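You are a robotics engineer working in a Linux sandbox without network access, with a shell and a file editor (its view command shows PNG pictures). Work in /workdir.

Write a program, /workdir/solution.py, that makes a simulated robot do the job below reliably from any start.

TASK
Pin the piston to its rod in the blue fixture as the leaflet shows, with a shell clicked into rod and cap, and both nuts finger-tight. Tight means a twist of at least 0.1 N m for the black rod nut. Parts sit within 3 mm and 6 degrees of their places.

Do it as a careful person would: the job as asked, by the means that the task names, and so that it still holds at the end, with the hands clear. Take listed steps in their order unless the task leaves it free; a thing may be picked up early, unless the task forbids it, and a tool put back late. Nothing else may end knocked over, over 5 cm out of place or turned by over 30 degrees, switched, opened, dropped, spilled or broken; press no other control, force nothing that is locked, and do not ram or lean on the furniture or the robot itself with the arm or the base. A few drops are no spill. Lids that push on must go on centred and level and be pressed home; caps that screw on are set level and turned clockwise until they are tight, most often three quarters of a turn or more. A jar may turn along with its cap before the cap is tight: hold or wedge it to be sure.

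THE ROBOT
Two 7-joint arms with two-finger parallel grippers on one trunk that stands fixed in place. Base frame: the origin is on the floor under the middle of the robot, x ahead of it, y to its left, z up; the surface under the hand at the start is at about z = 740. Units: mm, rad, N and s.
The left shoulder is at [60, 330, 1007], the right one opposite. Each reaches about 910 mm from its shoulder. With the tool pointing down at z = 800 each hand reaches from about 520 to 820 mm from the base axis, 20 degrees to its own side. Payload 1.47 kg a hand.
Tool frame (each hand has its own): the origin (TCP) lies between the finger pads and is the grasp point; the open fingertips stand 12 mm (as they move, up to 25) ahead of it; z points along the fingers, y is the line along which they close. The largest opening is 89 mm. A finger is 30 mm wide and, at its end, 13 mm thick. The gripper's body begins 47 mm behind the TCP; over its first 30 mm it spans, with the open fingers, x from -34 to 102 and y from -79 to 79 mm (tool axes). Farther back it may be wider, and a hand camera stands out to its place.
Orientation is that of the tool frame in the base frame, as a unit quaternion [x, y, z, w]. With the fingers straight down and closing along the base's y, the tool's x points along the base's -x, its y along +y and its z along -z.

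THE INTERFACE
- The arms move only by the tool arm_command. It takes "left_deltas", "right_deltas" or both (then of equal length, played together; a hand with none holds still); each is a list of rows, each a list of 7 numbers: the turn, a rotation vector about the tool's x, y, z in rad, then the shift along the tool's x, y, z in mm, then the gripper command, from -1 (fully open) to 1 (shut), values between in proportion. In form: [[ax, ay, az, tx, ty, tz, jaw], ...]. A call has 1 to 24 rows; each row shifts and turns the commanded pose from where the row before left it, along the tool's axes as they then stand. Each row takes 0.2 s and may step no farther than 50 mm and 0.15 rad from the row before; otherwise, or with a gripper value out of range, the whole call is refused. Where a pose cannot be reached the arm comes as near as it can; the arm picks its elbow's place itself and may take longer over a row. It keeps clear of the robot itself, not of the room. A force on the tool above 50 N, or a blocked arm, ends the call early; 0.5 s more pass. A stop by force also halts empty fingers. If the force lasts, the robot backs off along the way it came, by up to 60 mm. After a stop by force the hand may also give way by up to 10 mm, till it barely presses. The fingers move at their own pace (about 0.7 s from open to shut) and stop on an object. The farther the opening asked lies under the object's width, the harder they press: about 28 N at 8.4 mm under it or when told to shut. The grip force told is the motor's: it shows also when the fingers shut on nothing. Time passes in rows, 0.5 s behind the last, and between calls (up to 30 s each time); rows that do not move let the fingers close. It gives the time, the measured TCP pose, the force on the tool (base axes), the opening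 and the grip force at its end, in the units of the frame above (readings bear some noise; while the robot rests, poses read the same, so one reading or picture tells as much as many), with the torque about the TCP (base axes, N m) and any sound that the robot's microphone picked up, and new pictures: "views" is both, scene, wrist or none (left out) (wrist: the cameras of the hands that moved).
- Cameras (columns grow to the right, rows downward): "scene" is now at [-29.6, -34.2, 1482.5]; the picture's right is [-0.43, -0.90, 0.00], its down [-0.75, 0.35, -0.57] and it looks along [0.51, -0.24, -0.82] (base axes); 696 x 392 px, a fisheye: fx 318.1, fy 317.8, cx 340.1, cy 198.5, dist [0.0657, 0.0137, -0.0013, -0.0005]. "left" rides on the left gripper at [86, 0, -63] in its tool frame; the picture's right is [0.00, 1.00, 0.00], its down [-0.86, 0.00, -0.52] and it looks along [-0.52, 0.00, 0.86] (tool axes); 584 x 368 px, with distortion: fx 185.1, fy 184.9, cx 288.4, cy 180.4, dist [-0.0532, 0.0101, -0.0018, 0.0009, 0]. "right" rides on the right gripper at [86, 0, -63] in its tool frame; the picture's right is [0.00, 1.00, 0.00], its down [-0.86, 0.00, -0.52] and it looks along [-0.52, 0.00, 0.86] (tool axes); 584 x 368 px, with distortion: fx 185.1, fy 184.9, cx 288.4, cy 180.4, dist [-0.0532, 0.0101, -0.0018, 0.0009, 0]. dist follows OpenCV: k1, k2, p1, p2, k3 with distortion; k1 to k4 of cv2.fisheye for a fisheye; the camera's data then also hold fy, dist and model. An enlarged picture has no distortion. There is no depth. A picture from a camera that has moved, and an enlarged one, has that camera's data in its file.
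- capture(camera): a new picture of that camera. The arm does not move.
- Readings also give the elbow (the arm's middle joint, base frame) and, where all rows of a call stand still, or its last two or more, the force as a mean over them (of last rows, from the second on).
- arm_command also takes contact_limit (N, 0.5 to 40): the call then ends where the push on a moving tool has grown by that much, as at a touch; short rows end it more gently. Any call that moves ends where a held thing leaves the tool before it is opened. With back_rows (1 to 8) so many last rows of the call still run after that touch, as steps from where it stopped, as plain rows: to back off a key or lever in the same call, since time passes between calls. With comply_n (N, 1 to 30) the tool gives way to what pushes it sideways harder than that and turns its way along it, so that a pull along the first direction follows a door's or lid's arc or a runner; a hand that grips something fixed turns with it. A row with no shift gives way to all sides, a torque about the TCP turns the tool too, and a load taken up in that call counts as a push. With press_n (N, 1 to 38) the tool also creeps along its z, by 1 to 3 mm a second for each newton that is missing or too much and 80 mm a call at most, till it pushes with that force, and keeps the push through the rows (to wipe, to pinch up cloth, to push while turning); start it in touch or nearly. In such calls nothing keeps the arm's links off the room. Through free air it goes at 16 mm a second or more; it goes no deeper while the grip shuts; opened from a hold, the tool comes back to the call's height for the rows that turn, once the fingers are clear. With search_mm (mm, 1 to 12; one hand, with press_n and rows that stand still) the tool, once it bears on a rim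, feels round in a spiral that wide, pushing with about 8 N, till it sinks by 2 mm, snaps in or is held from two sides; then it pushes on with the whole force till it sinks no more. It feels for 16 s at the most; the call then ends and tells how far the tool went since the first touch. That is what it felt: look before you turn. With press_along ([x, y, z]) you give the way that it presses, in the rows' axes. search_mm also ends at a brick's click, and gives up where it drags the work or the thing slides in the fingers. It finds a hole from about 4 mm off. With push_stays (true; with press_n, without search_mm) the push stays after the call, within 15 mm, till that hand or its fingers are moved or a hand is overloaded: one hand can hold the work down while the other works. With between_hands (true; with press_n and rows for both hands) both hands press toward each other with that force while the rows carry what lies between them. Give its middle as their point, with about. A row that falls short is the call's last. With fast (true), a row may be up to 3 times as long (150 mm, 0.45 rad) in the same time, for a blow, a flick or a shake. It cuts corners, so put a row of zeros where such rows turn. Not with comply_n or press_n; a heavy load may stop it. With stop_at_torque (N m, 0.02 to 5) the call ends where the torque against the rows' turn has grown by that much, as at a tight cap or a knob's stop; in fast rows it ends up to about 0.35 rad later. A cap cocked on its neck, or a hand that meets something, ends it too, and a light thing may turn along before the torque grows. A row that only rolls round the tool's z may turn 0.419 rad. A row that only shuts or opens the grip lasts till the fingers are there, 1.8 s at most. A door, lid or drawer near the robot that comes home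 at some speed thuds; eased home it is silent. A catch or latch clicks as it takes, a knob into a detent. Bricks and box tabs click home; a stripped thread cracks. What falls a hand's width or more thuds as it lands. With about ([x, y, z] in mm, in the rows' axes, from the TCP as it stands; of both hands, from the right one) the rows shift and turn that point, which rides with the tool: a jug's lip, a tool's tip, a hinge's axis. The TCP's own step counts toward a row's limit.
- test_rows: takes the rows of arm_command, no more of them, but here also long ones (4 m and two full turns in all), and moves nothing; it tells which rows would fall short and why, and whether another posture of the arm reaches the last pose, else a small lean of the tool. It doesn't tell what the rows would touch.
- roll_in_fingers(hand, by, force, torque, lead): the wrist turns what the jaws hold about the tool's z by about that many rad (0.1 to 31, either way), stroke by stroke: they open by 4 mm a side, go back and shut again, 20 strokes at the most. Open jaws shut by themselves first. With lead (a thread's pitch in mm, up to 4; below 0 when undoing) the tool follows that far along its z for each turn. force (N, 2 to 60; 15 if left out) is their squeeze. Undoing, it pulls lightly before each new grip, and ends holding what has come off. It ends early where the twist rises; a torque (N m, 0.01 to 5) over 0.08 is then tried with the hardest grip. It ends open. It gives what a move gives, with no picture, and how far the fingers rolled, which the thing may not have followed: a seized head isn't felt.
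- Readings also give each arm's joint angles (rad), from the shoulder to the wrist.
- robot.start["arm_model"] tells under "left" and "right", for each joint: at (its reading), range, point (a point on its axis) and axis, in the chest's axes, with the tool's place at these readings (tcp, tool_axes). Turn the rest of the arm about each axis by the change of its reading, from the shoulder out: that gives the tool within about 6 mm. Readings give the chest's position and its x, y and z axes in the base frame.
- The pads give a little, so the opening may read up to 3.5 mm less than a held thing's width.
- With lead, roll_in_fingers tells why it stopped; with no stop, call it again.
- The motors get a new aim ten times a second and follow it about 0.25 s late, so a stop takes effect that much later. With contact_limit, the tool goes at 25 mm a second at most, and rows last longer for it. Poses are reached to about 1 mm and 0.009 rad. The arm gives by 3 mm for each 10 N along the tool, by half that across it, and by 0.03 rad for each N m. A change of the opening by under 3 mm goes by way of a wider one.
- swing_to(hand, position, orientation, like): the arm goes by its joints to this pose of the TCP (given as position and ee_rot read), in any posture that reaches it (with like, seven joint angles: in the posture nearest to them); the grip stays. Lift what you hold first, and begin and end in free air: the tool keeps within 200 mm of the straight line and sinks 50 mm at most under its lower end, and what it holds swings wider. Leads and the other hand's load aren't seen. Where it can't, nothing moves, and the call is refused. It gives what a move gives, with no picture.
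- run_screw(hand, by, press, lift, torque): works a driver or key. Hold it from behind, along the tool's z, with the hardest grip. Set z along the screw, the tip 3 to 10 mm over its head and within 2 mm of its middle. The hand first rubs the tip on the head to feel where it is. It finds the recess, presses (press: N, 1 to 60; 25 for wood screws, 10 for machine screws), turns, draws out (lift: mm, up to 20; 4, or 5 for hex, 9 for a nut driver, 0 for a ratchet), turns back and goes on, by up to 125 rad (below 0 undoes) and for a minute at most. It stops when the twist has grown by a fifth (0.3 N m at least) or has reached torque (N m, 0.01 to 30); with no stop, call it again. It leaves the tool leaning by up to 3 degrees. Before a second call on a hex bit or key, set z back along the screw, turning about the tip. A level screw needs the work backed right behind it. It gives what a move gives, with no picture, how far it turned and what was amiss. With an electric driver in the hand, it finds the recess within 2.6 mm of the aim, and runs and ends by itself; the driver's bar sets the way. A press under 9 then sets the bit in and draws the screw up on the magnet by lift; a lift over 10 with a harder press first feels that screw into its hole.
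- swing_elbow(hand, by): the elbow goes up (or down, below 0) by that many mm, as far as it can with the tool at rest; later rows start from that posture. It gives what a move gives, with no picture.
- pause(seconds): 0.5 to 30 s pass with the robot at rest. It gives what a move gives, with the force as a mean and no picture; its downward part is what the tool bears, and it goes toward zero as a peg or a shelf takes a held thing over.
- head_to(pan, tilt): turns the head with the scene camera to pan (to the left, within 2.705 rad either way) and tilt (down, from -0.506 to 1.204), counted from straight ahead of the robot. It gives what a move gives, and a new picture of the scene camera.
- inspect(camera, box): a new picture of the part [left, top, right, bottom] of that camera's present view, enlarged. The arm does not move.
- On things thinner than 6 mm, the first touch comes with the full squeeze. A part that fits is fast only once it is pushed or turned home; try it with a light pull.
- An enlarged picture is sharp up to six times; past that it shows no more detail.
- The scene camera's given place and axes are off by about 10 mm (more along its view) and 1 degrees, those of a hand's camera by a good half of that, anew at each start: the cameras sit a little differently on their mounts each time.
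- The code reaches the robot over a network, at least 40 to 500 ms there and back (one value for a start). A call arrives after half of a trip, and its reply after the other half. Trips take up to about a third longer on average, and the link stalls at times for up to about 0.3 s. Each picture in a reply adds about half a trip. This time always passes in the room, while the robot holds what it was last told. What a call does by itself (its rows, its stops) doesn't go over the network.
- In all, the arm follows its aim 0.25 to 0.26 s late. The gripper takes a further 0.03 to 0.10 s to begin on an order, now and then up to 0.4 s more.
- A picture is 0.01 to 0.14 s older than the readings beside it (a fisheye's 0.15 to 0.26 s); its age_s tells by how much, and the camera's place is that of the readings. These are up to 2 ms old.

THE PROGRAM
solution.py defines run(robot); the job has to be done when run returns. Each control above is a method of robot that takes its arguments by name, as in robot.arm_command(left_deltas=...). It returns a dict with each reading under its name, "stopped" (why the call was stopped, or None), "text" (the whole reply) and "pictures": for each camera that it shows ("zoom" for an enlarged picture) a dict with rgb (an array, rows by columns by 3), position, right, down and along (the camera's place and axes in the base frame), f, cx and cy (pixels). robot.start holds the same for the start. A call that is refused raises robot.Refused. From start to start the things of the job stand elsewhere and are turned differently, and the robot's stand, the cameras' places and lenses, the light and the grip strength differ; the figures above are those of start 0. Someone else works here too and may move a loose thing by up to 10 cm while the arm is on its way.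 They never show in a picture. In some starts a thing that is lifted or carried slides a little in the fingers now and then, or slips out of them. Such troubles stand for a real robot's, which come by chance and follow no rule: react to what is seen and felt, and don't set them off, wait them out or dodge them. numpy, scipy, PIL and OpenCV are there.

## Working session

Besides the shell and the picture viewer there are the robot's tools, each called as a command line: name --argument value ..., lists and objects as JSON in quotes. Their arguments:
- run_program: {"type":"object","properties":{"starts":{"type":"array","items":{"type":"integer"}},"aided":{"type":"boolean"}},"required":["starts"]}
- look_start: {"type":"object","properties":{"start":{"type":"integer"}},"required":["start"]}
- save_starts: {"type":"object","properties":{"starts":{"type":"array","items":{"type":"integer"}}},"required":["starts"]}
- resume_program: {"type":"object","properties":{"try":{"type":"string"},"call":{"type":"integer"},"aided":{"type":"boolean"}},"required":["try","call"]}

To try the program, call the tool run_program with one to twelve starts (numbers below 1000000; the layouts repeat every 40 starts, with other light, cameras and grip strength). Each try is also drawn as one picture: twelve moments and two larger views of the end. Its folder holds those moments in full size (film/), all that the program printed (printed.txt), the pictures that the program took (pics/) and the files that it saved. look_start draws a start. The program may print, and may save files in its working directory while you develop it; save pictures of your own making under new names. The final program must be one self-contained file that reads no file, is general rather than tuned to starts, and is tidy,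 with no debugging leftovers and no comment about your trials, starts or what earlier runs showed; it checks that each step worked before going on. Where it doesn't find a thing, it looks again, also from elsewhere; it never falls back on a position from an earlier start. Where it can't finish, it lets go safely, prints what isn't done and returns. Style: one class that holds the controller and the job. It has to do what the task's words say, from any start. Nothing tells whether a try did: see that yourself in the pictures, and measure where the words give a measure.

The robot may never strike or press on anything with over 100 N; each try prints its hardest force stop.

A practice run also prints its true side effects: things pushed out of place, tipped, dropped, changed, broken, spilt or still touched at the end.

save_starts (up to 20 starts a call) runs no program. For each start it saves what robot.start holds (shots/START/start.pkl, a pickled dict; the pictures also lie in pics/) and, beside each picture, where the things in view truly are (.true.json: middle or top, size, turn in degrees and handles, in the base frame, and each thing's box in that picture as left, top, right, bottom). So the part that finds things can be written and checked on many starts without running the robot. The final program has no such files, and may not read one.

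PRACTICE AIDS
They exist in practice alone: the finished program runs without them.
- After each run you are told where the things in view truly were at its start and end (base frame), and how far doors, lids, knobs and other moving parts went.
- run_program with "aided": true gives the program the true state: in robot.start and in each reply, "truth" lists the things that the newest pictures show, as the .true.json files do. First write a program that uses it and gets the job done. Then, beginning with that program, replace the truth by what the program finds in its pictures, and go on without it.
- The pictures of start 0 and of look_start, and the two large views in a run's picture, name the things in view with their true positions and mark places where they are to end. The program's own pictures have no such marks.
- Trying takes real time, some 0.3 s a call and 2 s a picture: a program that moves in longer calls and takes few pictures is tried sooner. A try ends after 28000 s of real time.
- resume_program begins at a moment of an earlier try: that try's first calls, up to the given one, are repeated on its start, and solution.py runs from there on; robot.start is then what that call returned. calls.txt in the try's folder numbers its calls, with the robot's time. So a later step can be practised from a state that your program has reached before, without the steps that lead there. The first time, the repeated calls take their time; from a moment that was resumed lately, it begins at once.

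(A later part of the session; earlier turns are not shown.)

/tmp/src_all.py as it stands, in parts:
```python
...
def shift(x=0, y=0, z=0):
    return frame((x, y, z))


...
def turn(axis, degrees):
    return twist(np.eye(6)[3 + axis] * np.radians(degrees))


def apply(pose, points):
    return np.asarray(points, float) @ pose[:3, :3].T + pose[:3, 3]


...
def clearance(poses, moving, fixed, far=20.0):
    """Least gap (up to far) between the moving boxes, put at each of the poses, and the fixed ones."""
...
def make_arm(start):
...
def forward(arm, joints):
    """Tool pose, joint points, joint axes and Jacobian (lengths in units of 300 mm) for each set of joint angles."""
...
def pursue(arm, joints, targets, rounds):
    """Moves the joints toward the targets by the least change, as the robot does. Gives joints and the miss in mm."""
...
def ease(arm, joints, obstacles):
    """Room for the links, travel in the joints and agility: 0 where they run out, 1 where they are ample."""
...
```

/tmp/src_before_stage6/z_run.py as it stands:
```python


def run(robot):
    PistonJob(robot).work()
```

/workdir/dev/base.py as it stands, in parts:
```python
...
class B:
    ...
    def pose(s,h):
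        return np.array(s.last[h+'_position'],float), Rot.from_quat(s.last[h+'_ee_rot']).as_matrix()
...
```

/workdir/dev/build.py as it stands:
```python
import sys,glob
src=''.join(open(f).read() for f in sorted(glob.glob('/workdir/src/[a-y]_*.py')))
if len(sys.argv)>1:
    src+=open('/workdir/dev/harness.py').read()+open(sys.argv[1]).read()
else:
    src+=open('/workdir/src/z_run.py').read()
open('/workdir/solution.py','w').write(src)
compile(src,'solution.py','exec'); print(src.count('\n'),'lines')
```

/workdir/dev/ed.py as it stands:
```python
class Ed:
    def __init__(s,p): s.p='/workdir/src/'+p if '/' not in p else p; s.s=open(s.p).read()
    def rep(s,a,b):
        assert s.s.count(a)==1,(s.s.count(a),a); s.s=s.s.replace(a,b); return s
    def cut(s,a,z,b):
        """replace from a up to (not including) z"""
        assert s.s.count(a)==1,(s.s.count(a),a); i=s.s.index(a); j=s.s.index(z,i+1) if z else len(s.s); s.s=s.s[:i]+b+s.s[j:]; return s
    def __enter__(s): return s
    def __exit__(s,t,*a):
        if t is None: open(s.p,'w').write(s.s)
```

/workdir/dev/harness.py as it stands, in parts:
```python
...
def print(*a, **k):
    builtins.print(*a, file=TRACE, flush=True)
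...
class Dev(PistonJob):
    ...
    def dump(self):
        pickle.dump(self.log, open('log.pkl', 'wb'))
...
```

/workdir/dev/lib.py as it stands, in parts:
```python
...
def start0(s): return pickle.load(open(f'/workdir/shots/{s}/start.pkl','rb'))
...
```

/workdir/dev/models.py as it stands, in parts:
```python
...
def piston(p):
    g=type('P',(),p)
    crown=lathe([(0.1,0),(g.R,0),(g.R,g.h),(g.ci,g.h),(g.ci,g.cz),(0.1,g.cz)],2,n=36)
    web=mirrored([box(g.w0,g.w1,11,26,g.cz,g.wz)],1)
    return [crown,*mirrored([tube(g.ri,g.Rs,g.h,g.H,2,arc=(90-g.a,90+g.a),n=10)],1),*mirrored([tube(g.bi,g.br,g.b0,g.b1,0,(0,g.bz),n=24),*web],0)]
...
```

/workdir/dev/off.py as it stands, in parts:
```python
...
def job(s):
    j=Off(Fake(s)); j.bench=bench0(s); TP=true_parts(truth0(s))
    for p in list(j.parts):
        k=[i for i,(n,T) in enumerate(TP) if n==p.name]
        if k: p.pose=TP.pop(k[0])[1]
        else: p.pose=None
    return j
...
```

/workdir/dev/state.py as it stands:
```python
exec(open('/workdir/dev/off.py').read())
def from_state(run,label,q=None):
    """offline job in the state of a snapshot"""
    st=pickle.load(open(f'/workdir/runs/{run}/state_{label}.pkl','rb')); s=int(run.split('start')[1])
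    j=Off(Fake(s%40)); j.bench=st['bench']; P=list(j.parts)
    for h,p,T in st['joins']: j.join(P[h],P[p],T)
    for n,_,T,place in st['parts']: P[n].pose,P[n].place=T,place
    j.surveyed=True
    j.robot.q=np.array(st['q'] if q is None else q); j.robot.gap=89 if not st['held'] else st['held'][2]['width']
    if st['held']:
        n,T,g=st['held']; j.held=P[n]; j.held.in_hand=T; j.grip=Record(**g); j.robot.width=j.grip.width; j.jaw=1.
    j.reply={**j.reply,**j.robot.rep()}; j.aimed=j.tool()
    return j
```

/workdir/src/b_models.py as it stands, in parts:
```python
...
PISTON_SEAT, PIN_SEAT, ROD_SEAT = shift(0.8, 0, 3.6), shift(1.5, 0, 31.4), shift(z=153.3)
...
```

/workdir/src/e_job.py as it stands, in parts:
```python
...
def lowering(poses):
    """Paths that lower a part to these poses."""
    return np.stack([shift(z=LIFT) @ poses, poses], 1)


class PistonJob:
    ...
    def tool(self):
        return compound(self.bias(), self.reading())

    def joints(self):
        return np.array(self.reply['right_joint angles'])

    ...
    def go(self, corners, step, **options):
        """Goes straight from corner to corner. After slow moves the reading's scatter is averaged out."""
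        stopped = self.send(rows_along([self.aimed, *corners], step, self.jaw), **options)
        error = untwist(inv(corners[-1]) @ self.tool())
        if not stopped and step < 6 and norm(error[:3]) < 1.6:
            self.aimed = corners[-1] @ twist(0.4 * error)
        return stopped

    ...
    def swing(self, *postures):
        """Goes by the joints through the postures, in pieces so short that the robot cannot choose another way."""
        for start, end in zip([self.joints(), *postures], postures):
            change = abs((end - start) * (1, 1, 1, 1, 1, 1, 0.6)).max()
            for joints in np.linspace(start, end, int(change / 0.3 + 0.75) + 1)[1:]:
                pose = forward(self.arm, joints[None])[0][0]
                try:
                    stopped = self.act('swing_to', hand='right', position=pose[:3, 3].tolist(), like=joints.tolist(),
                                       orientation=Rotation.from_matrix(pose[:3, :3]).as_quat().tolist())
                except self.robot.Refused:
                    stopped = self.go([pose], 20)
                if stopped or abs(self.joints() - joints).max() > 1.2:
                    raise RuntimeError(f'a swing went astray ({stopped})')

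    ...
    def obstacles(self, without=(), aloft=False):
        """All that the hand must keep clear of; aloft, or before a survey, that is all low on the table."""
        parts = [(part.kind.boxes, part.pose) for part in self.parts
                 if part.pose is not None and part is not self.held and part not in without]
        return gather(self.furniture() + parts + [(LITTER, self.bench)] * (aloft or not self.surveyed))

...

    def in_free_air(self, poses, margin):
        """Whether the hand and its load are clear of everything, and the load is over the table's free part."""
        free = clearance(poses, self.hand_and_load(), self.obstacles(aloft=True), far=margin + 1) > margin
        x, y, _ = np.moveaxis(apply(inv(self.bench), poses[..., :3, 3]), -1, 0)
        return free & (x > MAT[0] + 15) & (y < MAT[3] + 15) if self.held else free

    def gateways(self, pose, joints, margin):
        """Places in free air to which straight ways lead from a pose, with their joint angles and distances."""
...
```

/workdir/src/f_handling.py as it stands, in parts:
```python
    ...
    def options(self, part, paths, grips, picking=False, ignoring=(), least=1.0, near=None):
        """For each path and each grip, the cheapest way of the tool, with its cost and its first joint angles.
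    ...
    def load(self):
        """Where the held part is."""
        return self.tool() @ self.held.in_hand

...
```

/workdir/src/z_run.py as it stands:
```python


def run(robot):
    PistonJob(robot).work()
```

```bash
cd /workdir && sed -n 217,330p runs/031_start21/trace.txt | sed 's/stops so far: 1, the hardest at 50 N//' | cut -c1-260; ls runs/031_start21
```

```text
  [195] t286 arm_c n5  at [-231.32 -101.77   87.09] F[-0.7  0.4  0.1] M[ 0.03 -0.05  0.  ] gap 28.3  
  [196] t287 arm_c n2  at [-232.35  -77.67  129.19] F[ 0.7 -1.2 -0.3] M[0.   0.   0.01] gap 28.3  
  [197] t288 swing n0  at [-120.43  -69.9   150.89] F[-0.1  0.   0.2] M[ 0.   -0.04 -0.04] gap 28.3 dq 0.06 q [ 0.48  0.02 -0.06  2.4   2.29 -0.67  2.14] 
  [198] t289 swing n0  at [-30.04 -40.26 206.89] F[-0.1  0.1 -0.2] M[ 0.   -0.01  0.03] gap 28.3 dq 0.15 q [ 0.46 -0.07 -0.09  2.38  2.   -0.41  1.82] 
  [199] t290 swing n0  at [ 22.     5.58 278.09] F[0.6 0.5 0.2] M[-0.03  0.   -0.03] gap 28.3 dq 0.04 q [ 0.26 -0.17  0.08  2.38  1.68 -0.14  1.55] 
  [200] t292 swing n0  at [ 33.54  55.25 340.29] F[ 0.6 -0.4  0.8] M[ 0.03 -0.01 -0.01] gap 28.3 dq 0.05 q [ 0.17 -0.27  0.13  2.36  1.39  0.12  1.24] 
  [201] t293 swing n0  at [ 11.16  94.81 375.49] F[-0.6 -0.5 -0.8] M[ 0.02 -0.03  0.  ] gap 28.3 dq 0.04 q [ 0.06 -0.36  0.2   2.34  1.11  0.38  0.93] 
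  [202] t294 swing n0  at [-29.5  109.23 379.59] F[ 0.9 -1.3 -0.3] M[ 0.02  0.03 -0.01] gap 28.3 dq 0.02 q [-0.07 -0.46  0.29  2.33  0.81  0.66  0.64] 
  [203] t295 swing n0  at [-78.06  87.88 361.99] F[ 0.  -0.7 -0.2] M[ 0.02  0.02 -0.01] gap 28.3 dq 0.03 q [-0.16 -0.55  0.34  2.31  0.52  0.92  0.34] 
  [204] t296 swing n0  at [-130.24   28.93  347.99] F[ 1.  -0.4  0.1] M[-0.03  0.02  0.01] gap 28.3 dq 0.01 q [-0.29 -0.65  0.41  2.29  0.24  1.19  0.02] 
  [205] t297 arm_c n1  at [-130.24   28.73  347.79] F[ 0.2  0.2 -0.6] M[0.04 0.02 0.  ] gap 88.8  
  [206] inspect over
  [207] inspect over
  [208] inspect over
  [209] inspect over
  [210] inspect over
>> survey piston[-153.  -25.   25.] rod[-57. 170.  10.] cap[-125.   56.   14.] pin[-140. -100.   28.] shell[-172.   92.   11.] shell[-231. -139.   11.] nut[-245.  151.    5.] nut[ -71. -116.    5.]
>> plan shell cost 13.6  t40a180D -> t50a0U 0.5s
  [211] t301 arm_c n1  at [-130.22   28.78  347.72] F[-0.3 -0.5  0.4] M[-0.03 -0.01  0.  ] gap 53.9  
  [212] t302 swing n0  at [-121.08    7.25  306.52] F[-0.7  0.3  0. ] M[0.   0.02 0.  ] gap 53.9 dq 0.01 q [-0.07 -0.45  0.14  2.28  0.23  1.22 -0.05] 
  [213] t303 swing n0  at [-118.54  -13.46  244.32] F[ 0.3 -0.4 -0.7] M[-0.04  0.04 -0.01] gap 53.9 dq 0.06 q [ 0.1  -0.25 -0.1   2.25  0.22  1.26 -0.12] 
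  [214] t304 swing n0  at [-128.72  -39.23  178.02] F[0.  0.3 0.4] M[-0.01  0.03  0.  ] gap 53.9 dq 0.13 q [ 0.25 -0.06 -0.31  2.23  0.19  1.28 -0.19] 
  [215] t305 swing n0  at [-148.93  -75.77  125.72] F[-0.3 -0.2  0.2] M[ 0.03 -0.06 -0.02] gap 53.9 dq 0.03 q [ 0.56  0.12 -0.69  2.22  0.16  1.31 -0.24] 
  [216] t306 swing n0  at [-166.96 -121.91  104.92] F[-0.1  0.5 -0.8] M[0.02 0.   0.02] gap 53.9 dq 0.07 q [ 0.75  0.28 -0.93  2.2   0.11  1.33 -0.28] 
  [217] t308 arm_c n2  at [-169.82 -140.9    79.52] F[-0.1 -0.3  0.4] M[ 0.05 -0.02 -0.01] gap 53.9  
  [218] inspect see shell
>> see shell share 1.00 n365 change [ 0.3  -0.49 -0.37  0.01 -0.    0.2 ] at [-230.59 -139.78   21.26   -0.01   -0.02  179.89] [([-172.3, 92.3, 11.1], -83.0, 0), ([-231.9, -138.5, 11.1], -90.0, 0)]
  [219] t309 arm_c n2  at [-181.48 -139.48   64.32] F[-0.2  0.3  0.6] M[ 0.01 -0.03  0.  ] gap 53.9  
  [220] t310 arm_c n2  at [-184.09 -141.08   59.62] F[-0.7 -0.9  0.6] M[0.01 0.01 0.  ] gap 53.9  
  [221] t311 arm_c n1  at [-186.98 -140.27   58.52] F[ 0.   0.9 -0.7] M[-0.02  0.    0.01] gap 53.9  
   glide err [-0.3  -0.39  0.39 -0.08 -0.27  0.34]
  [222] t313 arm_c n7 {'contact_limit': 5} at [-207.29 -140.41   33.82] F[-0.2  0.   0.7] M[-0.02 -0.03  0.02] gap 53.9  
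  [223] t314 arm_c n3 {'contact_limit': 5} at [-207.98 -139.8    33.02] F[ 0.1  1.  -0.2] M[0.02 0.03 0.04] gap 53.9  
  [224] t316 arm_c n1  at [-208.48 -139.6    32.52] F[-0.5  0.5  0.5] M[0.   0.01 0.01] gap 43.3  
  [225] t317 arm_c n3  at [-207.58 -139.21   70.92] F[-0.2 -0.1 -0.2] M[-0.03  0.01 -0.01] gap 43.3  
  [226] inspect hand shell
>> hand shell share 0.99 n333 change [-0.53 -0.1   0.07 -0.22 -0.4   0.16] at [-230.21 -139.02   60.1     0.63    0.28  179.7 ] [([-172.3, 92.3, 11.1], -83.0, 0), ([-230.9, -138.5, 50.1], -90.0, 1)]
  [227] t321 arm_c n2  at [-209.15 -119.69   94.41] F[ 0.6 -0.1 -0.7] M[-0.04  0.04  0.  ] gap 43.3  
  [228] t322 swing n0  at [-190.76  -22.64  102.21] F[0.2 1.3 0.1] M[-0.04 -0.01  0.02] gap 43.3 dq 0.09 q [ 0.89 -0.02 -0.93  2.43  0.22  1.17 -0.22] 
  [229] t323 swing n0  at [-184.23   22.24  108.81] F[ 0.9 -0.4 -0.3] M[ 0.    0.02 -0.04] gap 43.3 dq 0.36 q [ 0.89  0.   -0.9   2.43  0.43  1.18 -0.41] 
  [230] t324 swing n0  at [-171.9    66.3   122.71] F[ 0.7 -0.8  0.4] M[-0.02  0.    0.  ] gap 43.3 dq 0.64 q [ 0.9   0.01 -0.87  2.42  0.62  1.19 -0.59] 
   REFUSED swing_to it found no way there; nothing moved {'position': [356.345, -191.754, 850.709], 'like': [1.723, 0.161, -1.715, 2.51, 0.856, 1.254, -0.691], 'orientation': [0.929, 0.061, -0.144, -0.336]} from [ 0.9   0.01 -0.87  2.42  0.62  1.19 -0.59] [ 37
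  [231] t326 arm_c n2  at [-193.85   81.77  112.21] F[0.2 0.  0. ] M[-0.02 -0.01 -0.01] gap 43.3  
   REFUSED swing_to it found no way there; nothing moved {'position': [352.84, -178.946, 856.318], 'like': [1.917, 0.302, -1.92, 2.596, 1.07, 1.311, -0.775], 'orientation': [0.922, 0.022, -0.1, -0.372]} from [ 0.9  -0.05 -0.86  2.53  0.71  1.12 -0.57] [ 355.8 
  [232] t327 arm_c n2  at [-196.82   92.98  117.11] F[-0.4  0.6 -0.1] M[ 0.03  0.02 -0.04] gap 43.3  
   REFUSED swing_to it found no way there; nothing moved {'position': [415.02, -245.262, 848.645], 'like': [1.947, 0.513, -1.97, 2.653, 1.257, 1.066, -0.952], 'orientation': [0.965, 0.015, 0.079, -0.251]} from [ 0.89 -0.16 -0.85  2.63  0.79  1.01 -0.56] [ 352.
  [233] t328 arm_c n5  at [-188.54   84.75  117.61] F[ 0.5 -0.2 -0.4] M[-0.02 -0.04 -0.01] gap 43.3  the right forearm leant on something, up to 16 N | stops so far: 2, the hardest at 50 N | stopped in row 2 : the arm was blocked (forearm on something outside)
Trouble: a swing went astray (stopped in row 2 (right hand): the arm was blocked (forearm on something outside); the commanded pose is now the measured one).
== snapshot trouble233 call 233
  [234] t328 arm_c n1  at [-188.64   84.85  117.51] F[0.1 0.2 0.3] M[-0.01  0.01 -0.01] gap 43.3  stops so far: 2, the hardest at 50 N
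  [235] inspect hand shell
>> hand shell share 0.99 n342 change [ 0.2   0.04  0.06 -0.25  0.05  0.33] at [-202.49   98.85  102.36  -40.6   -57.31  152.24] [([-172.3, 92.3, 11.1], -83.0, 0), ([-198.2, 105.4, 96.1], -92.0, 49)]
Trouble: no clear way leads there.
== snapshot trouble235 call 235
  [236] t333 arm_c n1  at [-188.62   84.85  117.51] F[ 0.6 -0.3 -0.1] M[0.02 0.01 0.  ] gap 43.3  stops so far: 2, the hardest at 50 N
  [237] inspect hand shell
>> hand shell share 0.99 n335 change [ 0.22  0.05  0.05 -0.1   0.04  0.18] at [-202.56   98.87  102.37  -40.67  -57.09  152.18] [([-172.3, 92.3, 11.1], -83.0, 0), ([-198.2, 105.4, 96.1], -92.0, 49)]
Trouble: no clear way leads there.
== snapshot trouble237 call 237
  [238] t338 arm_c n1  at [-188.59   84.85  117.51] F[ 0.1  0.1 -1.1] M[0.02 0.02 0.  ] gap 43.3  stops so far: 2, the hardest at 50 N
  [239] inspect hand shell
>> hand shell share 0.99 n338 change [ 0.25  0.07  0.06 -0.06 -0.    0.12] at [-202.58   98.88  102.35  -40.72  -56.98  152.13] [([-172.3, 92.3, 11.1], -83.0, 0), ([-198.2, 105.4, 96.1], -92.0, 49)]
Trouble: no clear way leads there.
== snapshot trouble239 call 239
gave up lambda0
  [240] t342 arm_c n1  at [-188.59   84.85  117.49] F[-0.7  0.  -0.7] M[ 0.    0.01 -0.01] gap 43.3  stops so far: 2, the hardest at 50 N
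  [241] inspect hand shell
>> hand shell share 0.99 n339 change [ 0.26  0.06  0.06 -0.03 -0.04  0.09] at [-202.6    98.89  102.34  -40.74  -56.94  152.1 ] [([-172.3, 92.3, 11.1], -83.0, 0), ([-198.2, 105.4, 96.1], -92.0, 49)]
DRAG shell failed no clear way leads there
== snapshot lambda0 call 241
  [242] t346 arm_c n1  at [-188.59   84.85  117.47] F[ 0.3  0.3 -0.5] M[0.   0.   0.01] gap 43.3  stops so far: 2, the hardest at 50 N
  [243] inspect hand shell
>> hand shell share 0.99 n339 change [ 0.27  0.05  0.04 -0.02 -0.06  0.07] at [-202.62   98.9   102.33  -40.74  -56.92  152.08] [([-172.3, 92.3, 11.1], -83.0, 0), ([-198.2, 105.4, 96.1], -92.0, 49)]
Trouble: no clear way leads there.
== snapshot trouble243 call 243
  [244] t351 arm_c n1  at [-188.58   84.85  117.46] F[0.1 0.3 0.3] M[-0.05 -0.02  0.  ] gap 43.3  stops so far: 2, the hardest at 50 N
  [245] inspect hand shell
>> hand shell share 0.99 n338 change [ 0.28  0.04  0.02 -0.01 -0.06  0.06] at [-202.62   98.9   102.34  -40.75  -56.93  152.06] [([-172.3, 92.3, 11.1], -83.0, 0), ([-198.2, 105.4, 96.1], -92.0, 49)]
Trouble: no clear way leads there.
== snapshot trouble245 call 245
  [246] t355 arm_c n1  at [-188.58   84.85  117.45] F[ 0.  -1.   0.4] M[ 0.03 -0.02  0.03] gap 43.3  stops so far: 2, the hardest at 50 N
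  [247] inspect hand shell
>> hand shell share 0.99 n338 change [ 0.28  0.04  0.02 -0.02 -0.06  0.07] at [-202.63   98.9   102.33  -40.74  -56.92  152.06] [([-172.3, 92.3, 11.1], -83.0, 0), ([-198.2, 105.4, 96.1], -92.0, 49)]
Trouble: no clear way leads there.
== snapshot trouble247 call 247
  [248] t360 arm_c n1  at [-188.58   84.85  117.45] F[-0.7  0.2  0. ] M[-0.02  0.    0.  ] gap 43.3  stops so far: 2, the hardest at 50 N
  [249] inspect hand shell
>> hand shell share 0.99 n339 change [ 0.28  0.04  0.02 -0.02 -0.06  0.07] at [-202.63   98.91  102.33  -40.73  -56.92  152.05] [([-172.3, 92.3, 11.1], -83.0, 0), ([-198.2, 105.4, 96.1], -92.0, 49)]
Trouble: no clear way leads there.
== snapshot trouble249 call 249
gave up lambda0
  [250] t364 arm_c n1  at [-188.58   84.85  117.45] F[-0.9 -0.8  0. ] M[0.03 0.03 0.01] gap 43.3  stops so far: 2, the hardest at 50 N
  [251] inspect hand shell
>> hand shell share 0.99 n340 change [ 0.27  0.04  0.02 -0.02 -0.07  0.07] at [-202.64   98.91  102.33  -40.72  -56.91  152.04] [([-172.3, 92.3, 11.1], -83.0, 0), ([-198.2, 105.4, 96.1], -92.0, 49)]
DRAG pin failed no clear way leads there
== snapshot seat_piston0 call 251
  [252] t369 arm_c n1  at [-188.58   84.85  117.45] F[0.1 0.3 0. ] M[ 0.03  0.01 -0.04] gap 43.3  stops so far: 2, the hardest at 50 N
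  [253] inspect hand shell
>> hand shell share 0.99 n341 change [ 0.28  0.04  0.01 -0.02 -0.06  0.06] at [-202.64   98.91  102.33  -40.72  -56.91  152.03] [([-172.3, 92.3, 11.1], -83.0, 0), ([-198.2, 105.4, 96.1], -92.0, 49)]
Trouble: no clear way leads there.
== snapshot trouble253 call 253
  [254] t374 arm_c n1  at [-188.58   84.85  117.44] F[-0.5 -0.1 -0.4] M[ 0.   -0.02 -0.01] gap 43.3  stops so far: 2, the hardest at 50 N
  [255] inspect hand shell
>> hand shell share 0.99 n341 change [ 0.28  0.03  0.   -0.01 -0.06  0.06] at [-202.64   98.91  102.33  -40.72  -56.92  152.02] [([-172.3, 92.3, 11.1], -83.0, 0), ([-198.2, 105.4, 96.1], -92.0, 49)]
Trouble: no clear way leads there.
== snapshot trouble255 call 255
  [256] t378 arm_c n1  at [-188.58   84.85  117.44] F[-0.5  0.3  0. ] M[ 0.    0.01 -0.01] gap 43.3  stops so far: 2, the hardest at 50 N
  [257] inspect hand shell
>> hand shell share 0.99 n340 change [ 0.28  0.03  0.01 -0.02 -0.06  0.06] at [-202.64   98.91  102.33  -40.72  -56.92  152.01] [([-172.3, 92.3, 11.1], -83.0, 0), ([-198.2, 105.4, 96.1], -92.0, 49)]
Trouble: no clear way leads there.
== snapshot trouble257 call 257
  [258] t382 arm_c n1  at [-188.58   84.85  117.44] F[-0.1  0.5 -1. ] M[-0.01  0.02  0.02] gap 43.3  stops so far: 2, the hardest at 50 N
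  [259] inspect hand shell
>> hand shell share 0.99 n341 change [ 0.27  0.04  0.01 -0.01 -0.06  0.06] at [-202.64   98.91  102.33  -40.72  -56.93  152.  ] [([-172.3, 92.3, 11.1], -83.0, 0), ([-198.2, 105.4, 96.1], -92.0, 49)]
calls.txt
film
film.png
log.pkl
pics
printed.txt
solution.py
state_lambda0.pkl
state_push_pin0.pkl
state_seat_pin0.pkl
state_seat_piston0.pkl
state_seat_rod0.pkl
state_trouble233.pkl
state_trouble235.pkl
state_trouble237.pkl
state_trouble239.pkl
state_trouble243.pkl
state_trouble245.pkl
state_trouble247.pkl
state_trouble249.pkl
state_trouble253.pkl
state_trouble255.pkl
state_trouble257.pkl
state_trouble259.pkl
state_trouble261.pkl
state_trouble263.pkl
state_trouble265.pkl
state_trouble267.pkl
state_trouble269.pkl
state_trouble271.pkl
state_trouble273.pkl
state_trouble275.pkl
state_trouble277.pkl
state_trouble279.pkl
state_trouble281.pkl
state_trouble283.pkl
trace.txt
```

```bash
cd /workdir && cat > /tmp/t.py <<'EOF'
exec(open('/workdir/dev/state.py').read())
np.set_printoptions(precision=2,suppress=True,linewidth=200)
j=from_state('031_start21','trouble235')
q=j.joints(); print(q, j.bench[:3,3])
T,P,A,_=forward(j.arm,q[None]); print(P[0].round()); print(T[0].round(2))
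print('ease',ease(j.arm,q[None],j.obstacles()).ravel())
print(j.arm.limits.T)
o,s,a=j.gateways(j.tool(),q,14); print(len(o),a)
for qq in ([0.89,0,-0.9,2.43,0.43,1.18,-0.41],[ 0.9,0.01,-0.87,2.42,0.62,1.19,-0.59],[0.9,-0.05,-0.86,2.53,0.71,1.12,-0.57],[1.723, 0.161, -1.715, 2.51, 0.856, 1.254, -0.691],[1.917, 0.302, -1.92, 2.596, 1.07, 1.311, -0.775],[1.947, 0.513, -1.97, 2.653, 1.257, 1.066, -0.952]):
    qq=np.array(qq); T,P,A,_=forward(j.arm,qq[None]); print(qq,ease(j.arm,qq[None],j.obstacles()).ravel(),'elbow',P[0,3].round(),'wrist',P[0,4].round())
EOF
OMP_NUM_THREADS=1 python3 /tmp/t.py; grep -h "REFUSED\|leant" runs/02[7-9]_*/trace.txt runs/03*/trace.txt | wc -l; for r in 027 028 029 030; do echo $r $(cat runs/${r}_*/trace.txt | grep -c swing) refused $(cat runs/${r}_*/trace.txt | grep -c REFUSED) leant $(cat runs/${r}_*/trace.txt | grep -c leant); done; cat runs/02[7-9]_*/trace.txt runs/030*/trace.txt | grep -o "dq [0-9.]*" | awk '{b=int($2*10); h[b]++} END{for(k in h) print k/10, h[k]}' | sort -n
```

```text
[ 0.87 -0.19 -0.84  2.64  0.76  0.95 -0.54] [ 550.53 -271.82  738.94]
[[  60. -330. 1007.]
 [  60. -330. 1007.]
 [  24. -373. 1294.]
 [  76. -372. 1301.]
 [ 339. -328. 1072.]
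 [ 339. -328. 1072.]
 [ 386. -286.  967.]]
[[   0.99   -0.02   -0.17  361.37]
 [   0.09   -0.74    0.67 -186.79]
 [  -0.14   -0.67   -0.73  857.58]
 [   0.      0.      0.      1.  ]]
ease [-0.35  0.88  1.18]
[[-3.05 -2.02 -3.05 -0.05 -3.05 -1.66 -3.05]
 [ 3.05  2.06  3.05  3.16  3.05  3.11  3.05]]
0 []
[ 0.89  0.   -0.9   2.43  0.43  1.18 -0.41] [0.42 1.35 1.24] elbow [ 113. -331. 1300.] wrist [ 395. -333. 1091.]
[ 0.9   0.01 -0.87  2.42  0.62  1.19 -0.59] [0.54 1.38 1.3 ] elbow [ 114. -326. 1300.] wrist [ 397. -319. 1092.]
[ 0.9  -0.05 -0.86  2.53  0.71  1.12 -0.57] [0.27 1.13 1.23] elbow [ 103. -340. 1301.] wrist [ 371. -320. 1074.]
[ 1.72  0.16 -1.72  2.51  0.86  1.25 -0.69] [1.32 1.18 0.18] elbow [ 106. -283. 1297.] wrist [ 376. -317. 1076.]
[ 1.92  0.3  -1.92  2.6   1.07  1.31 -0.78] [1.83 0.98 0.87] elbow [  83. -248. 1292.] wrist [ 351. -315. 1076.]
[ 1.95  0.51 -1.97  2.65  1.26  1.07 -0.95] [1.43 0.86 1.43] elbow [  59. -195. 1272.] wrist [ 332. -311. 1084.]
16
027 1929 refused 5 leant 0
028 1581 refused 0 leant 0
029 2685 refused 1 leant 0
030 2512 refused 3 leant 0
0 7292
0.1 923
0.2 326
0.3 106
0.4 31
0.5 10
0.6 6
0.7 1
2.7 1
```

```bash
cd /workdir && ls runs/031_start21/film; grep -n "^23[0-9]\|^22[89]" runs/031_start21/calls.txt | cut -c1-300
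```

```text
00_0s.png
01_17s.png
02_41s.png
03_88s.png
04_106s.png
05_134s.png
06_163s.png
07_220s.png
08_264s.png
09_310s.png
10_392s.png
11_437s.png
228:228 321.9 s swing_to
229:229 323.1 s swing_to
230:230 324.5 s swing_to
231:231 325.5 s arm_command
232:232 326.6 s arm_command
233:233 327.6 s arm_command
234:234 328.5 s arm_command
235:235 328.5 s inspect
236:236 332.8 s arm_command
237:237 332.9 s inspect
238:238 337.7 s arm_command
239:239 337.7 s inspect
```

```bash
cd /workdir && cat > /tmp/t.py <<'EOF'
exec(open('/workdir/dev/lib.py').read())
import glob,re
np.set_printoptions(precision=2,suppress=True,linewidth=200)
arm=make_arm(start0(0))
rows=[]
for f in sorted(glob.glob('/workdir/runs/02[7-9]_*/trace.txt')+glob.glob('/workdir/runs/03*/trace.txt')):
    for l in open(f):
        m=re.search(r'\[(\d+)\].*dq ([\d.]+) q \[(.*?)\]',l)
        if m: rows.append((f.split('/')[3],int(m[1]),float(m[2]),np.array(m[3].split(),float)))
        if 'REFUSED' in l:
            like=np.array(eval(re.search(r"'like': (\[.*?\])",l)[1])); fr=np.array(re.search(r'from \[(.*?)\]',l)[1].split(),float)
            J=forward(arm,like[None])[3]; print('REF',f.split('/')[3],like,fr,'sv',np.linalg.svd(J[0])[1][-1].round(3), l.split('swing_to')[1][:40])
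Q=np.array([r[3] for r in rows]); D=np.array([r[2] for r in rows]); sv=np.linalg.svd(forward(arm,Q)[3])[1][:,-1]
for lo,hi in ((0,.05),(.05,.1),(.1,.2),(.2,.3),(.3,.4),(.4,9)):
    k=(D>=lo)&(D<hi); print(lo,hi,k.sum(),'|q2|',np.percentile(abs(Q[k,1]),[10,50,90]),'|q6|',np.percentile(abs(Q[k,5]),[10,50,90]),'sv',np.percentile(sv[k],[1,10,50]))
for r,s in zip(rows,sv):
    if r[2]>=.45: print(r,s.round(2))
EOF
OMP_NUM_THREADS=1 python3 /tmp/t.py
```

```text
REF 027_start16 [-1.15 -0.53  1.54  3.    0.21 -0.99 -2.63] [-1.03 -0.4   1.43  2.81  0.05 -0.68 -2.57] sv 0.144  it found no way there; nothing moved {'
REF 027_start16 [-0.75 -0.62  1.24  2.96  0.28 -0.72 -2.67] [-0.6  -0.43  1.05  2.76  0.22 -0.42 -2.59] sv 0.185  it found no way there; nothing moved {'
REF 027_start16 [-0.75 -0.63  1.24  2.97  0.27 -0.72 -2.66] [-0.62 -0.47  1.06  2.77  0.15 -0.42 -2.52] sv 0.187  it found no way there; nothing moved {'
REF 027_start24 [-2.1  -0.52  2.41  2.97  0.28 -1.51  0.4 ] [-2.21 -0.47  2.52  2.97  0.29 -1.52  0.32] sv 0.239  it found no way there; nothing moved {'
REF 027_start24 [-1.85 -0.49  2.1   2.94  0.15 -1.38  0.45] [-2.21 -0.47  2.52  2.97  0.29 -1.52  0.32] sv 0.202  it found no way there; nothing moved {'
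REF 029_start16 [-0.67 -0.6   0.48  2.95 -2.8  -0.25  0.06] [-0.62 -0.61  0.42  2.91 -2.35 -0.1  -0.13] sv 0.207  it found no way there; nothing moved {'
REF 030_start32 [-0.17 -0.26 -0.47  2.94  1.54  0.67 -2.56] [-0.11 -0.34 -0.41  2.82  1.22  0.76 -2.05] sv 0.238  it found no way there; nothing moved {'
REF 030_start4 [ 0.7   0.2   0.16  3.02  1.26 -0.93 -0.04] [ 0.79  0.23  0.15  2.97  1.49 -0.93 -0.04] sv 0.196  it found no way there; nothing moved {'
REF 030_start4 [ 0.57  0.19  0.15  3.02  1.02 -0.94 -0.04] [ 0.79  0.22  0.15  2.96  1.49 -0.92 -0.06] sv 0.195  it found no way there; nothing moved {'
REF 031_start21 [ 1.72  0.16 -1.72  2.51  0.86  1.25 -0.69] [ 0.9   0.01 -0.87  2.42  0.62  1.19 -0.59] sv 0.107  it found no way there; nothing moved {'
REF 031_start21 [ 1.92  0.3  -1.92  2.6   1.07  1.31 -0.78] [ 0.9  -0.05 -0.86  2.53  0.71  1.12 -0.57] sv 0.21  it found no way there; nothing moved {'
REF 031_start21 [ 1.95  0.51 -1.97  2.65  1.26  1.07 -0.95] [ 0.89 -0.16 -0.85  2.63  0.79  1.01 -0.56] sv 0.294  it found no way there; nothing moved {'
REF 031_start32 [-0.33 -0.77  1.27  2.72 -2.67 -0.55  0.84] [-0.29 -0.77  1.1   2.71 -2.3  -0.35  0.66] sv 0.303  it found no way there; nothing moved {'
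REF 031_start32 [ 1.12  0.18 -0.56  3.01  0.96 -0.82  0.1 ] [ 0.66 -0.01 -0.24  3.    0.76 -0.82  0.08] sv 0.162  it found no way there; nothing moved {'
REF 031_start32 [ 1.3   0.37 -0.61  3.02  1.16 -0.81  0.14] [ 0.56  0.15 -0.01  2.99  1.02 -0.89  0.01] sv 0.166  it found no way there; nothing moved {'
0 0.05 5509 |q2| [0.11 0.31 0.64] |q6| [0.32 0.93 1.23] sv [0.06 0.16 0.33]
0.05 0.1 2290 |q2| [0.07 0.2  0.49] |q6| [0.2  0.83 1.2 ] sv [0.02 0.1  0.29]
0.1 0.2 987 |q2| [0.02 0.07 0.25] |q6| [0.16 0.74 1.17] sv [0.01 0.07 0.29]
0.2 0.3 343 |q2| [0.01 0.03 0.07] |q6| [0.14 0.79 1.16] sv [0.01 0.08 0.28]
0.3 0.4 111 |q2| [0.   0.02 0.04] |q6| [0.18 0.81 1.16] sv [0.01 0.1  0.34]
0.4 9 55 |q2| [0.   0.02 0.03] |q6| [0.17 0.86 1.13] sv [0.02 0.12 0.35]
('027_start16', 25, 0.49, array([ 0.07,  0.01,  0.03,  2.02,  0.11,  1.04, -0.15])) 0.41
('027_start16', 26, 0.63, array([ 0.05, -0.01,  0.02,  2.06,  0.2 ,  0.99, -0.65])) 0.42
('027_start26', 96, 0.45, array([-1.78, -0.39,  2.04,  2.59,  0.09, -0.18, -1.33])) 0.21
('027_start26', 97, 0.67, array([-1.69, -0.45,  2.02,  2.58,  0.36, -0.16, -0.99])) 0.21
('027_start26', 326, 0.45, array([ 0.13, -0.02, -0.01,  2.27,  0.18,  0.83,  1.06])) 0.44
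('027_start31', 97, 0.64, array([ 1.26,  0.32, -1.15,  2.59,  0.  , -0.16, -1.15])) 0.17
('028_start10', 102, 0.56, array([ 0.39, -0.02, -0.26,  2.06, -0.01,  0.66,  0.19])) 0.34
('029_start10', 89, 0.5, array([ 0.03,  0.01,  0.33,  2.65, -2.36,  0.47, -0.44])) 0.25
('029_start10', 387, 0.63, array([-0.29,  0.01,  0.4 ,  2.18,  0.11,  0.86,  0.74])) 0.38
('029_start10', 480, 0.56, array([-0.35,  0.02,  0.49,  2.13,  0.13,  0.88, -0.21])) 0.36
('029_start10', 512, 0.5, array([-0.29,  0.03,  0.43,  2.13,  0.13,  0.88,  1.34])) 0.37
('029_start10', 538, 0.57, array([ 0.43, -0.01, -0.31,  1.9 , -0.09,  0.85,  0.49])) 0.36
('029_start10', 622, 0.48, array([ 0.56, -0.02, -0.28,  2.17, -0.37,  0.9 , -0.45])) 0.4
('029_start10', 685, 0.46, array([-0.48,  0.01,  0.51,  2.08,  0.15,  0.93, -0.03])) 0.36
('029_start16', 24, 0.47, array([ 0.03,  0.01,  0.06,  2.02,  0.11,  1.04, -0.15])) 0.41
('029_start16', 25, 0.6, array([ 0.01, -0.01,  0.05,  2.06,  0.19,  1.  , -0.65])) 0.42
('029_start16', 26, 0.74, array([ 0.  , -0.01,  0.03,  2.08,  0.28,  0.96, -1.16])) 0.42
('029_start16', 479, 0.5, array([ 0.3 , -0.03,  0.13,  2.27, -0.03,  0.87, -1.03])) 0.44
('029_start17', 65, 0.48, array([-0.94,  0.03,  1.04,  1.74, -0.02,  1.12,  0.1 ])) 0.2
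('029_start17', 534, 0.48, array([-0.93,  0.03,  1.03,  1.74, -0.02,  1.13,  0.11])) 0.21
('029_start17', 678, 0.46, array([-0.89,  0.03,  1.  ,  1.74, -0.03,  1.13,  0.11])) 0.21
('029_start17', 714, 0.47, array([-0.9 ,  0.03,  1.  ,  1.73, -0.02,  1.13,  0.11])) 0.21
('029_start17', 750, 0.49, array([-0.97,  0.02,  1.06,  1.74, -0.01,  1.12,  0.1 ])) 0.2
('029_start18', 506, 2.74, array([ 0.43,  0.01, -0.26,  2.36, -2.61,  0.9 , -0.08])) 0.38
('029_start22', 441, 0.45, array([ 0.63, -0.03, -0.34,  2.53, -1.58,  0.5 ,  2.15])) 0.25
('029_start22', 485, 0.5, array([ 0.27, -0.  , -0.22,  2.05,  0.17,  1.19, -1.52])) 0.42
('030_start12', 26, 0.52, array([ 0.12,  0.01, -0.02,  2.02,  0.11,  1.04, -0.15])) 0.41
('030_start12', 27, 0.67, array([ 0.1 , -0.01, -0.04,  2.06,  0.2 ,  0.99, -0.65])) 0.42
('030_start12', 263, 0.45, array([ 1.17,  0.  , -0.56,  2.49, -1.57,  0.68,  0.23])) 0.32
('030_start13', 601, 0.52, array([ 1.42,  0.01, -0.61,  2.29, -1.35,  1.47, -1.24])) 0.44
('030_start25', 663, 0.45, array([ 0.15,  0.  ,  0.  ,  2.28,  0.2 ,  0.81, -0.66])) 0.44
('030_start35', 68, 0.47, array([-0.91,  0.02,  1.01,  1.74, -0.02,  1.12,  0.1 ])) 0.21
('030_start35', 130, 0.57, array([ 0.4 ,  0.02, -0.11,  2.26, -0.21,  0.71, -1.1 ])) 0.39
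('031_start21', 230, 0.64, array([ 0.9 ,  0.01, -0.87,  2.42,  0.62,  1.19, -0.59])) 0.28
('031_start5', 444, 0.5, array([ 0.44, -0.  , -0.15,  2.58, -1.55,  0.1 , -0.19])) 0.1
('031_start5', 445, 0.6, array([ 0.42, -0.  , -0.16,  2.61, -1.79,  0.  , -0.24])) 0.06
('031_start5', 446, 0.7, array([ 0.41,  0.01, -0.17,  2.56, -1.95, -0.1 , -0.24])) 0.03
('031_start5', 447, 0.77, array([ 0.37,  0.01, -0.22,  2.52, -2.34, -0.35, -0.13])) 0.08
```

```bash
cd /workdir && cat > /tmp/e3.py <<'EOF'
exec(open('/workdir/dev/ed.py').read())
with Ed('e_job.py') as e:
    e.rep('''                pose = forward(self.arm, joints[None])[0][0]
                try:''', '''                before, pose = self.tool(), forward(self.arm, joints[None])[0][0]
                try:''')
    e.rep('''                    stopped = self.go([pose], 20)
                if stopped or abs(self.joints() - joints).max() > 1.2:
''', '''                    by_rows = pursue(self.arm, self.joints()[None], pose[None], 4)[0][0]
                    stopped = 'refused' if self.too_close(by_rows) else self.go([pose], 20)
                if stopped or abs(self.joints() - joints).max() > 1.2 or self.too_close(self.joints()):
                    self.way_out = [before]
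''')
    e.rep('''    def in_free_air(self, poses, margin):''', '''    def too_close(self, joints):
        """Whether a link of the arm may touch something in this posture."""
        return ease(self.arm, joints, self.obstacles())[0] < -0.15

    def in_free_air(self, poses, margin):''')
EOF
python3 /tmp/e3.py; grep -h "^DROP\|^LANDED" runs/029*/trace.txt runs/030*/trace.txt | cut -c1-150 | head -150
```

```text
DROP piston [-164.55   54.12   50.38    0.12   -0.15   -3.55]
LANDED piston [([-164.0, 54.0, 26.0], 84.0, 0)]
DROP cap [-203.99    2.97   36.04  -23.73   87.82   23.86]
LANDED cap [([-215.0, -5.0, 11.0], -58.0, 90)]
DROP cap [   8.43  -66.03  209.54  -28.21 -169.95  -40.95]
LANDED cap [([77.0, -132.0, 15.0], 178.0, 0)]
DROP nut [-33.14  32.71 220.4   -0.18   0.07  -0.15]
LANDED nut [([-101.0, -13.0, 8.0], 64.0, 97), ([-29.0, -90.0, 6.0], 89.0, 0)]
DROP shell [-266.56  103.18   80.85   -0.3    -0.16   20.48]
LANDED shell [([1.0, 0.0, 144.0], -90.0, 0), ([-267.0, 104.0, 11.0], -69.0, 0)]
DROP nut [ -0.   -32.48 198.75  -0.39  -0.09  -0.39]
LANDED nut []
DROP rod [ 12.78 193.24  19.19 -16.66  88.81  16.48]
LANDED rod [([30.0, 141.0, 11.0], -127.0, 90)]
DROP cap [ -49.79    1.04  211.96    0.09 -179.76   -0.2 ]
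LANDED cap [([-263.0, -18.0, 11.0], -68.0, 90)]
DROP cap [ -96.84  130.17  156.87   42.17 -135.78  -17.5 ]
LANDED cap [([-120.0, 132.0, 11.0], -94.0, 90)]
DROP nut [ 81.34 152.01 201.63 -41.04 -40.75  87.53]
LANDED nut [([-61.0, -142.0, 6.0], 66.0, 0), ([99.0, 169.0, 6.0], 83.0, 0)]
DROP nut [-21.57 102.11  58.5   14.93  -2.6   72.87]
LANDED nut [([-61.0, -142.0, 6.0], 66.0, 0), ([-35.0, 119.0, 6.0], 25.0, 180)]
DROP rod [-45.9   64.11 217.23   3.39  25.63   2.81]
LANDED rod [([5.0, 119.0, 11.0], 96.0, 90)]
DROP shell [-239.01    1.99   97.57   -0.07   -0.29  160.36]
LANDED shell [([-239.0, 1.0, 21.0], -107.0, 0), ([-1.0, -1.0, 144.0], -88.0, 0)]
DROP shell [  0.4    1.92 170.03   0.15   0.23   0.07]
LANDED shell [([-180.0, 111.0, 11.0], -106.0, 0), ([-1.0, 2.0, 146.0], -90.0, 0)]
DROP cap [-191.48   23.29   50.08  -90.71   52.82   90.64]
LANDED cap [([-186.0, 16.0, 11.0], -150.0, 90)]
DROP cap [-171.51   83.7    80.24  -74.2    49.13   87.88]
LANDED cap [([-162.0, 119.0, 11.0], -163.0, 90)]
DROP cap [-134.    104.76   74.67  -45.06 -100.71  -55.78]
LANDED cap [([-120.0, 95.0, 11.0], -157.0, 90)]
DROP nut [-13.94 201.45  98.36   0.48  -0.05 -90.27]
LANDED nut [([-81.0, 61.0, 6.0], -1.0, 0), ([-15.0, 202.0, 6.0], 118.0, 0)]
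DROP piston [-70.16  -1.45  30.71  -0.18   0.07  -0.02]
LANDED piston [([-229.0, -6.0, 26.0], 29.0, 0)]
DROP rod [-32.08 108.84 175.8   -1.11  54.49   4.94]
LANDED rod [([-1.0, 108.0, 11.0], -86.0, 90)]
DROP shell [-259.95   92.33   83.19    0.28    0.18   -0.47]
LANDED shell [([-260.0, 93.0, 11.0], -88.0, 0), ([1.0, -1.0, 144.0], -90.0, 0)]
DROP cap [-152.47   32.08  103.01  -12.8    11.88  -49.28]
LANDED cap [([-208.0, 90.0, 11.0], -141.0, 90)]
DROP nut [-125.56   -4.02   40.66    0.06   -0.06   29.7 ]
LANDED nut [([13.0, 74.0, 6.0], 112.0, 0), ([-125.0, -4.0, 6.0], -177.0, 0)]
DROP rod [-64.38  83.45 189.11 -49.86  11.96  27.98]
LANDED rod [([-34.0, 130.0, 11.0], -22.0, 90)]
DROP rod [-28.72 111.05 133.   -43.53  80.97   9.71]
LANDED rod [([-60.0, 83.0, 11.0], -56.0, 90)]
DROP rod [-50.01   0.1  222.84  -0.03   7.37  -0.13]
LANDED rod [([-45.0, -0.0, 50.0], -95.0, 63)]
DROP rod [141.39 -32.15 295.42  52.38  30.84 -36.29]
LANDED rod [([113.0, 10.0, 77.0], -104.0, 36)]
DROP piston [ -93.33 -111.12  114.05   22.34   55.31  -38.8 ]
LANDED piston [([-104.0, -68.0, 43.0], 16.0, 42)]
DROP piston [ -35.22 -138.56   40.84    0.02   -0.17  149.64]
DROP shell [  0.65  -1.08 210.44  -0.63   0.15   0.22]
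LANDED shell [([0.0, 1.0, 146.0], -87.0, 0), ([-255.0, 116.0, 11.0], -104.0, 0)]
DROP cap [-192.64  -33.82   89.69   -0.21    0.41  142.17]
LANDED cap [([-192.0, -33.0, 15.0], -129.0, 0)]
DROP nut [ -0.14 -34.45 219.49  -0.45   0.17   0.28]
LANDED nut [([0.0, 33.0, 187.0], 132.0, 0), ([0.0, -33.0, 197.0], 27.0, 28)]
DROP rod [-66.38  20.7  234.33 -12.61  27.34   3.96]
LANDED rod [([-50.0, 100.0, 11.0], 113.0, 90)]
DROP pin [-121.63  -81.19  117.85   -8.86   15.14  -15.84]
LANDED pin [([-103.0, -13.0, 10.0], 53.0, 90)]
DROP pin [ -71.21   -2.86  122.1    54.42  -19.67 -103.5 ]
LANDED pin [([-74.0, 33.0, 10.0], -22.0, 90)]
DROP shell [-53.93  12.95 210.45   0.01   0.44   0.58]
LANDED shell [([-203.0, 228.0, 11.0], -73.0, 0), ([-211.0, 96.0, 9.0], -151.0, 90)]
DROP shell [-144.18   59.17   79.4     0.07   -0.22   59.94]
LANDED shell [([-203.0, 228.0, 11.0], -73.0, 0), ([-150.0, 64.0, 11.0], 150.0, 0)]
DROP piston [-81.37  49.16  83.96  11.37   4.88  -4.64]
LANDED piston [([-93.0, -2.0, 37.0], 157.0, 90)]
DROP piston [-184.06   -1.51   79.71   44.03   -0.8   -18.08]
LANDED piston [([-177.0, 13.0, 26.0], 59.0, 0)]
DROP cap [  -0.76   -1.3   212.65    1.52 -179.6     1.02]
LANDED cap [([-0.0, -1.0, 169.0], 90.0, 180)]
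DROP piston [-158.02  241.16  158.48   14.88   32.91  -52.73]
LANDED piston [([-160.0, 240.0, 26.0], -143.0, 0)]
DROP pin [-19.7  101.47 111.99  22.8  -22.09 -30.65]
LANDED pin [([-22.0, 120.0, 10.0], 59.0, 90)]
DROP shell [ -2.45   7.63 263.97 -47.72 -38.47  74.34]
LANDED shell [([-253.0, 228.0, 11.0], -96.0, 0), ([101.0, 36.0, 11.0], -113.0, 0)]
DROP cap [-161.22   10.48   98.32   -1.07   51.3   -55.4 ]
LANDED cap [([-133.0, -31.0, 11.0], -136.0, 90)]
DROP nut [-35.46 -35.85 208.02   4.33   2.98  -0.76]
LANDED nut [([-0.0, 32.0, 187.0], -110.0, 0), ([-68.0, 199.0, 9.0], 32.0, 93)]
DROP piston [-76.81  53.69  86.21  17.58  12.47 -22.97]
LANDED piston [([-134.0, 74.0, 34.0], -127.0, 99)]
DROP rod [ -8.32 171.59  50.45  -1.78  90.04   2.06]
LANDED rod [([-56.0, 171.0, 11.0], -88.0, 90)]
DROP pin [-166.49 -149.81  125.44    7.51  -29.66 -172.39]
LANDED pin [([-144.0, -153.0, 10.0], -93.0, 90)]
DROP piston [-60.81  -1.06   5.49  -0.14  -0.16   0.04]
LANDED piston [([-230.0, -5.0, 26.0], 0.0, 0)]
DROP rod [-53.46  95.21 108.69 -12.72  70.72  -2.6 ]
LANDED rod [([-84.0, 82.0, 13.0], -81.0, 89)]
DROP rod [-109.19   86.52  135.25  -37.     49.27   30.33]
LANDED rod [([-96.0, 77.0, 11.0], -43.0, 90)]
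DROP cap [  -7.66  253.93   41.44    0.04   -0.01 -122.47]
LANDED cap [([-200.0, 9.0, 15.0], -150.0, 0)]
DROP cap [-200.27    8.87   67.99    0.21    0.09  119.56]
LANDED cap [([-205.0, 17.0, 15.0], -129.0, 0)]
DROP cap [-162.86   22.69   49.96  -46.48   81.18   46.81]
LANDED cap [([-170.0, 10.0, 11.0], -31.0, 90)]
DROP cap [ -71.36   10.21  204.16  -14.76 -150.99  -41.17]
LANDED cap [([-93.0, 21.0, 11.0], 60.0, 90)]
DROP piston [-106.66   -2.68   83.83   -4.86   11.21    8.74]
LANDED piston [([-110.0, -1.0, 26.0], -85.0, 0)]
DROP pin [ -21.85 -139.95  148.86   31.66  -32.29 -129.81]
LANDED pin [([7.0, -127.0, 10.0], -48.0, 90)]
DROP piston [-90.87  55.78  39.82   0.07  -0.02 -32.13]
LANDED piston [([-104.0, 61.0, 26.0], -138.0, 0)]
DROP pin [ -34.94 -126.46  183.47   32.02  -38.2  -110.22]
LANDED pin [([-15.0, -160.0, 10.0], 25.0, 90)]
DROP shell [-98.4  216.8   91.37   0.04  -0.01 116.8 ]
LANDED shell [([-91.0, 219.0, 11.0], 176.0, 0), ([-1.0, -0.0, 144.0], -90.0, 0)]
DROP cap [  -0.58   -0.19  213.33    0.28 -179.94   -0.2 ]
LANDED cap [([-1.0, -0.0, 169.0], -89.0, 180)]
DROP rod [-28.92  77.94 176.4  -22.46  36.08 -20.47]
LANDED rod [([3.0, 110.0, 11.0], 107.0, 90)]
DROP shell [-77.98 224.46  97.93  -0.29  -0.03 100.22]
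LANDED shell [([1.0, 0.0, 144.0], -90.0, 0), ([-77.0, 224.0, 19.0], 12.0, 0)]
DROP rod [  6.32  97.18 154.44 -12.35  58.71 -25.09]
LANDED rod [([14.0, 87.0, 13.0], -85.0, 89)]
```

```bash
cd /workdir && python3 dev/build.py >/dev/null && cat > dev/o_nogrip.py <<'EOF'
exec(open('/workdir/dev/off.py').read())
import sys
rng=np.random.default_rng(int(sys.argv[1])); out=[]
jobs=[job(s) for s in (21,32,8,0,13,19)]
t0=time.time()
while time.time()-t0<float(sys.argv[2]):
    j=jobs[rng.integers(len(jobs))]; j.surveyed=True
    for p in j.parts: p.pose=None
    part=j.parts[rng.choice([0,1,1,2,3,4,6])]
    if part.name!='piston': j.piston.pose=j.bench@PISTON_SEAT
    if part.name not in('piston','rod'): j.rod.pose=j.bench@ROD_SEAT
    k=part.kind; r=rng.integers(len(k.rests)); rest=k.rests[r]
    x,y=rng.uniform((-270,-195),(105,235)); T=j.bench@shift(x,y)@turn(Z,rng.uniform(0,360))@shift(*-apply(rest,k.middle)[:2])@rest
    fixed=j.obstacles(without=[part]); fixed=Record(pose=fixed.pose[1:],half=fixed.half[1:])
    if clearance(T[None],k.boxes,fixed)[0]<0: continue
    part.pose=T
    a=j.options(part,lowering(T[None]),k.grips,True).cost.min()
    b=a if np.isfinite(a) else j.options(part,lowering(T[None]),k.grips,True,least=-2).cost.min()
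    out.append((part.name,r,x,y,j.bench[0,3],a,b,inv(j.bench)@T))
pickle.dump(out,open(f'/tmp/nogrip{sys.argv[1]}.pkl','wb'))
EOF
(OMP_NUM_THREADS=1 python3 dev/o_nogrip.py 1 280 &  OMP_NUM_THREADS=1 python3 dev/o_nogrip.py 2 280; wait)
cat > /tmp/t.py <<'EOF'
import pickle,numpy as np,cv2
D=pickle.load(open('/tmp/nogrip1.pkl','rb'))+pickle.load(open('/tmp/nogrip2.pkl','rb'))
ims=[]
for n in ('piston','rod','cap','pin','shell','nut'):
    d=[r for r in D if r[0]==n]; print(n,len(d),np.mean([np.isinf(r[5]) for r in d]).round(3),np.mean([np.isinf(r[6]) for r in d]).round(3))
    im=np.full((420,470,3),255,np.uint8); P=lambda x,y:(int(245-y),int(125-x))
    cv2.rectangle(im,P(-60,-58),P(72,58),(200,100,0),1); cv2.rectangle(im,P(-152,-126),P(-128,-74),(0,0,0),1)
    for r in d: cv2.circle(im,P(r[2],r[3]),3,(0,170,0) if np.isfinite(r[5]) else (0,190,255) if np.isfinite(r[6]) else (0,0,255),-1)
    cv2.putText(im,n,(5,410),0,.7,(0,0,0),2); ims.append(im)
cv2.imwrite('/tmp/v.png',np.vstack([np.hstack(ims[:3]),np.hstack(ims[3:])]))
EOF
python3 /tmp/t.py
```

```text
piston 251 0.016 0.012
rod 293 0.038 0.02
cap 269 0.071 0.041
pin 298 0.101 0.081
shell 320 0.147 0.128
nut 340 0.121 0.094
```

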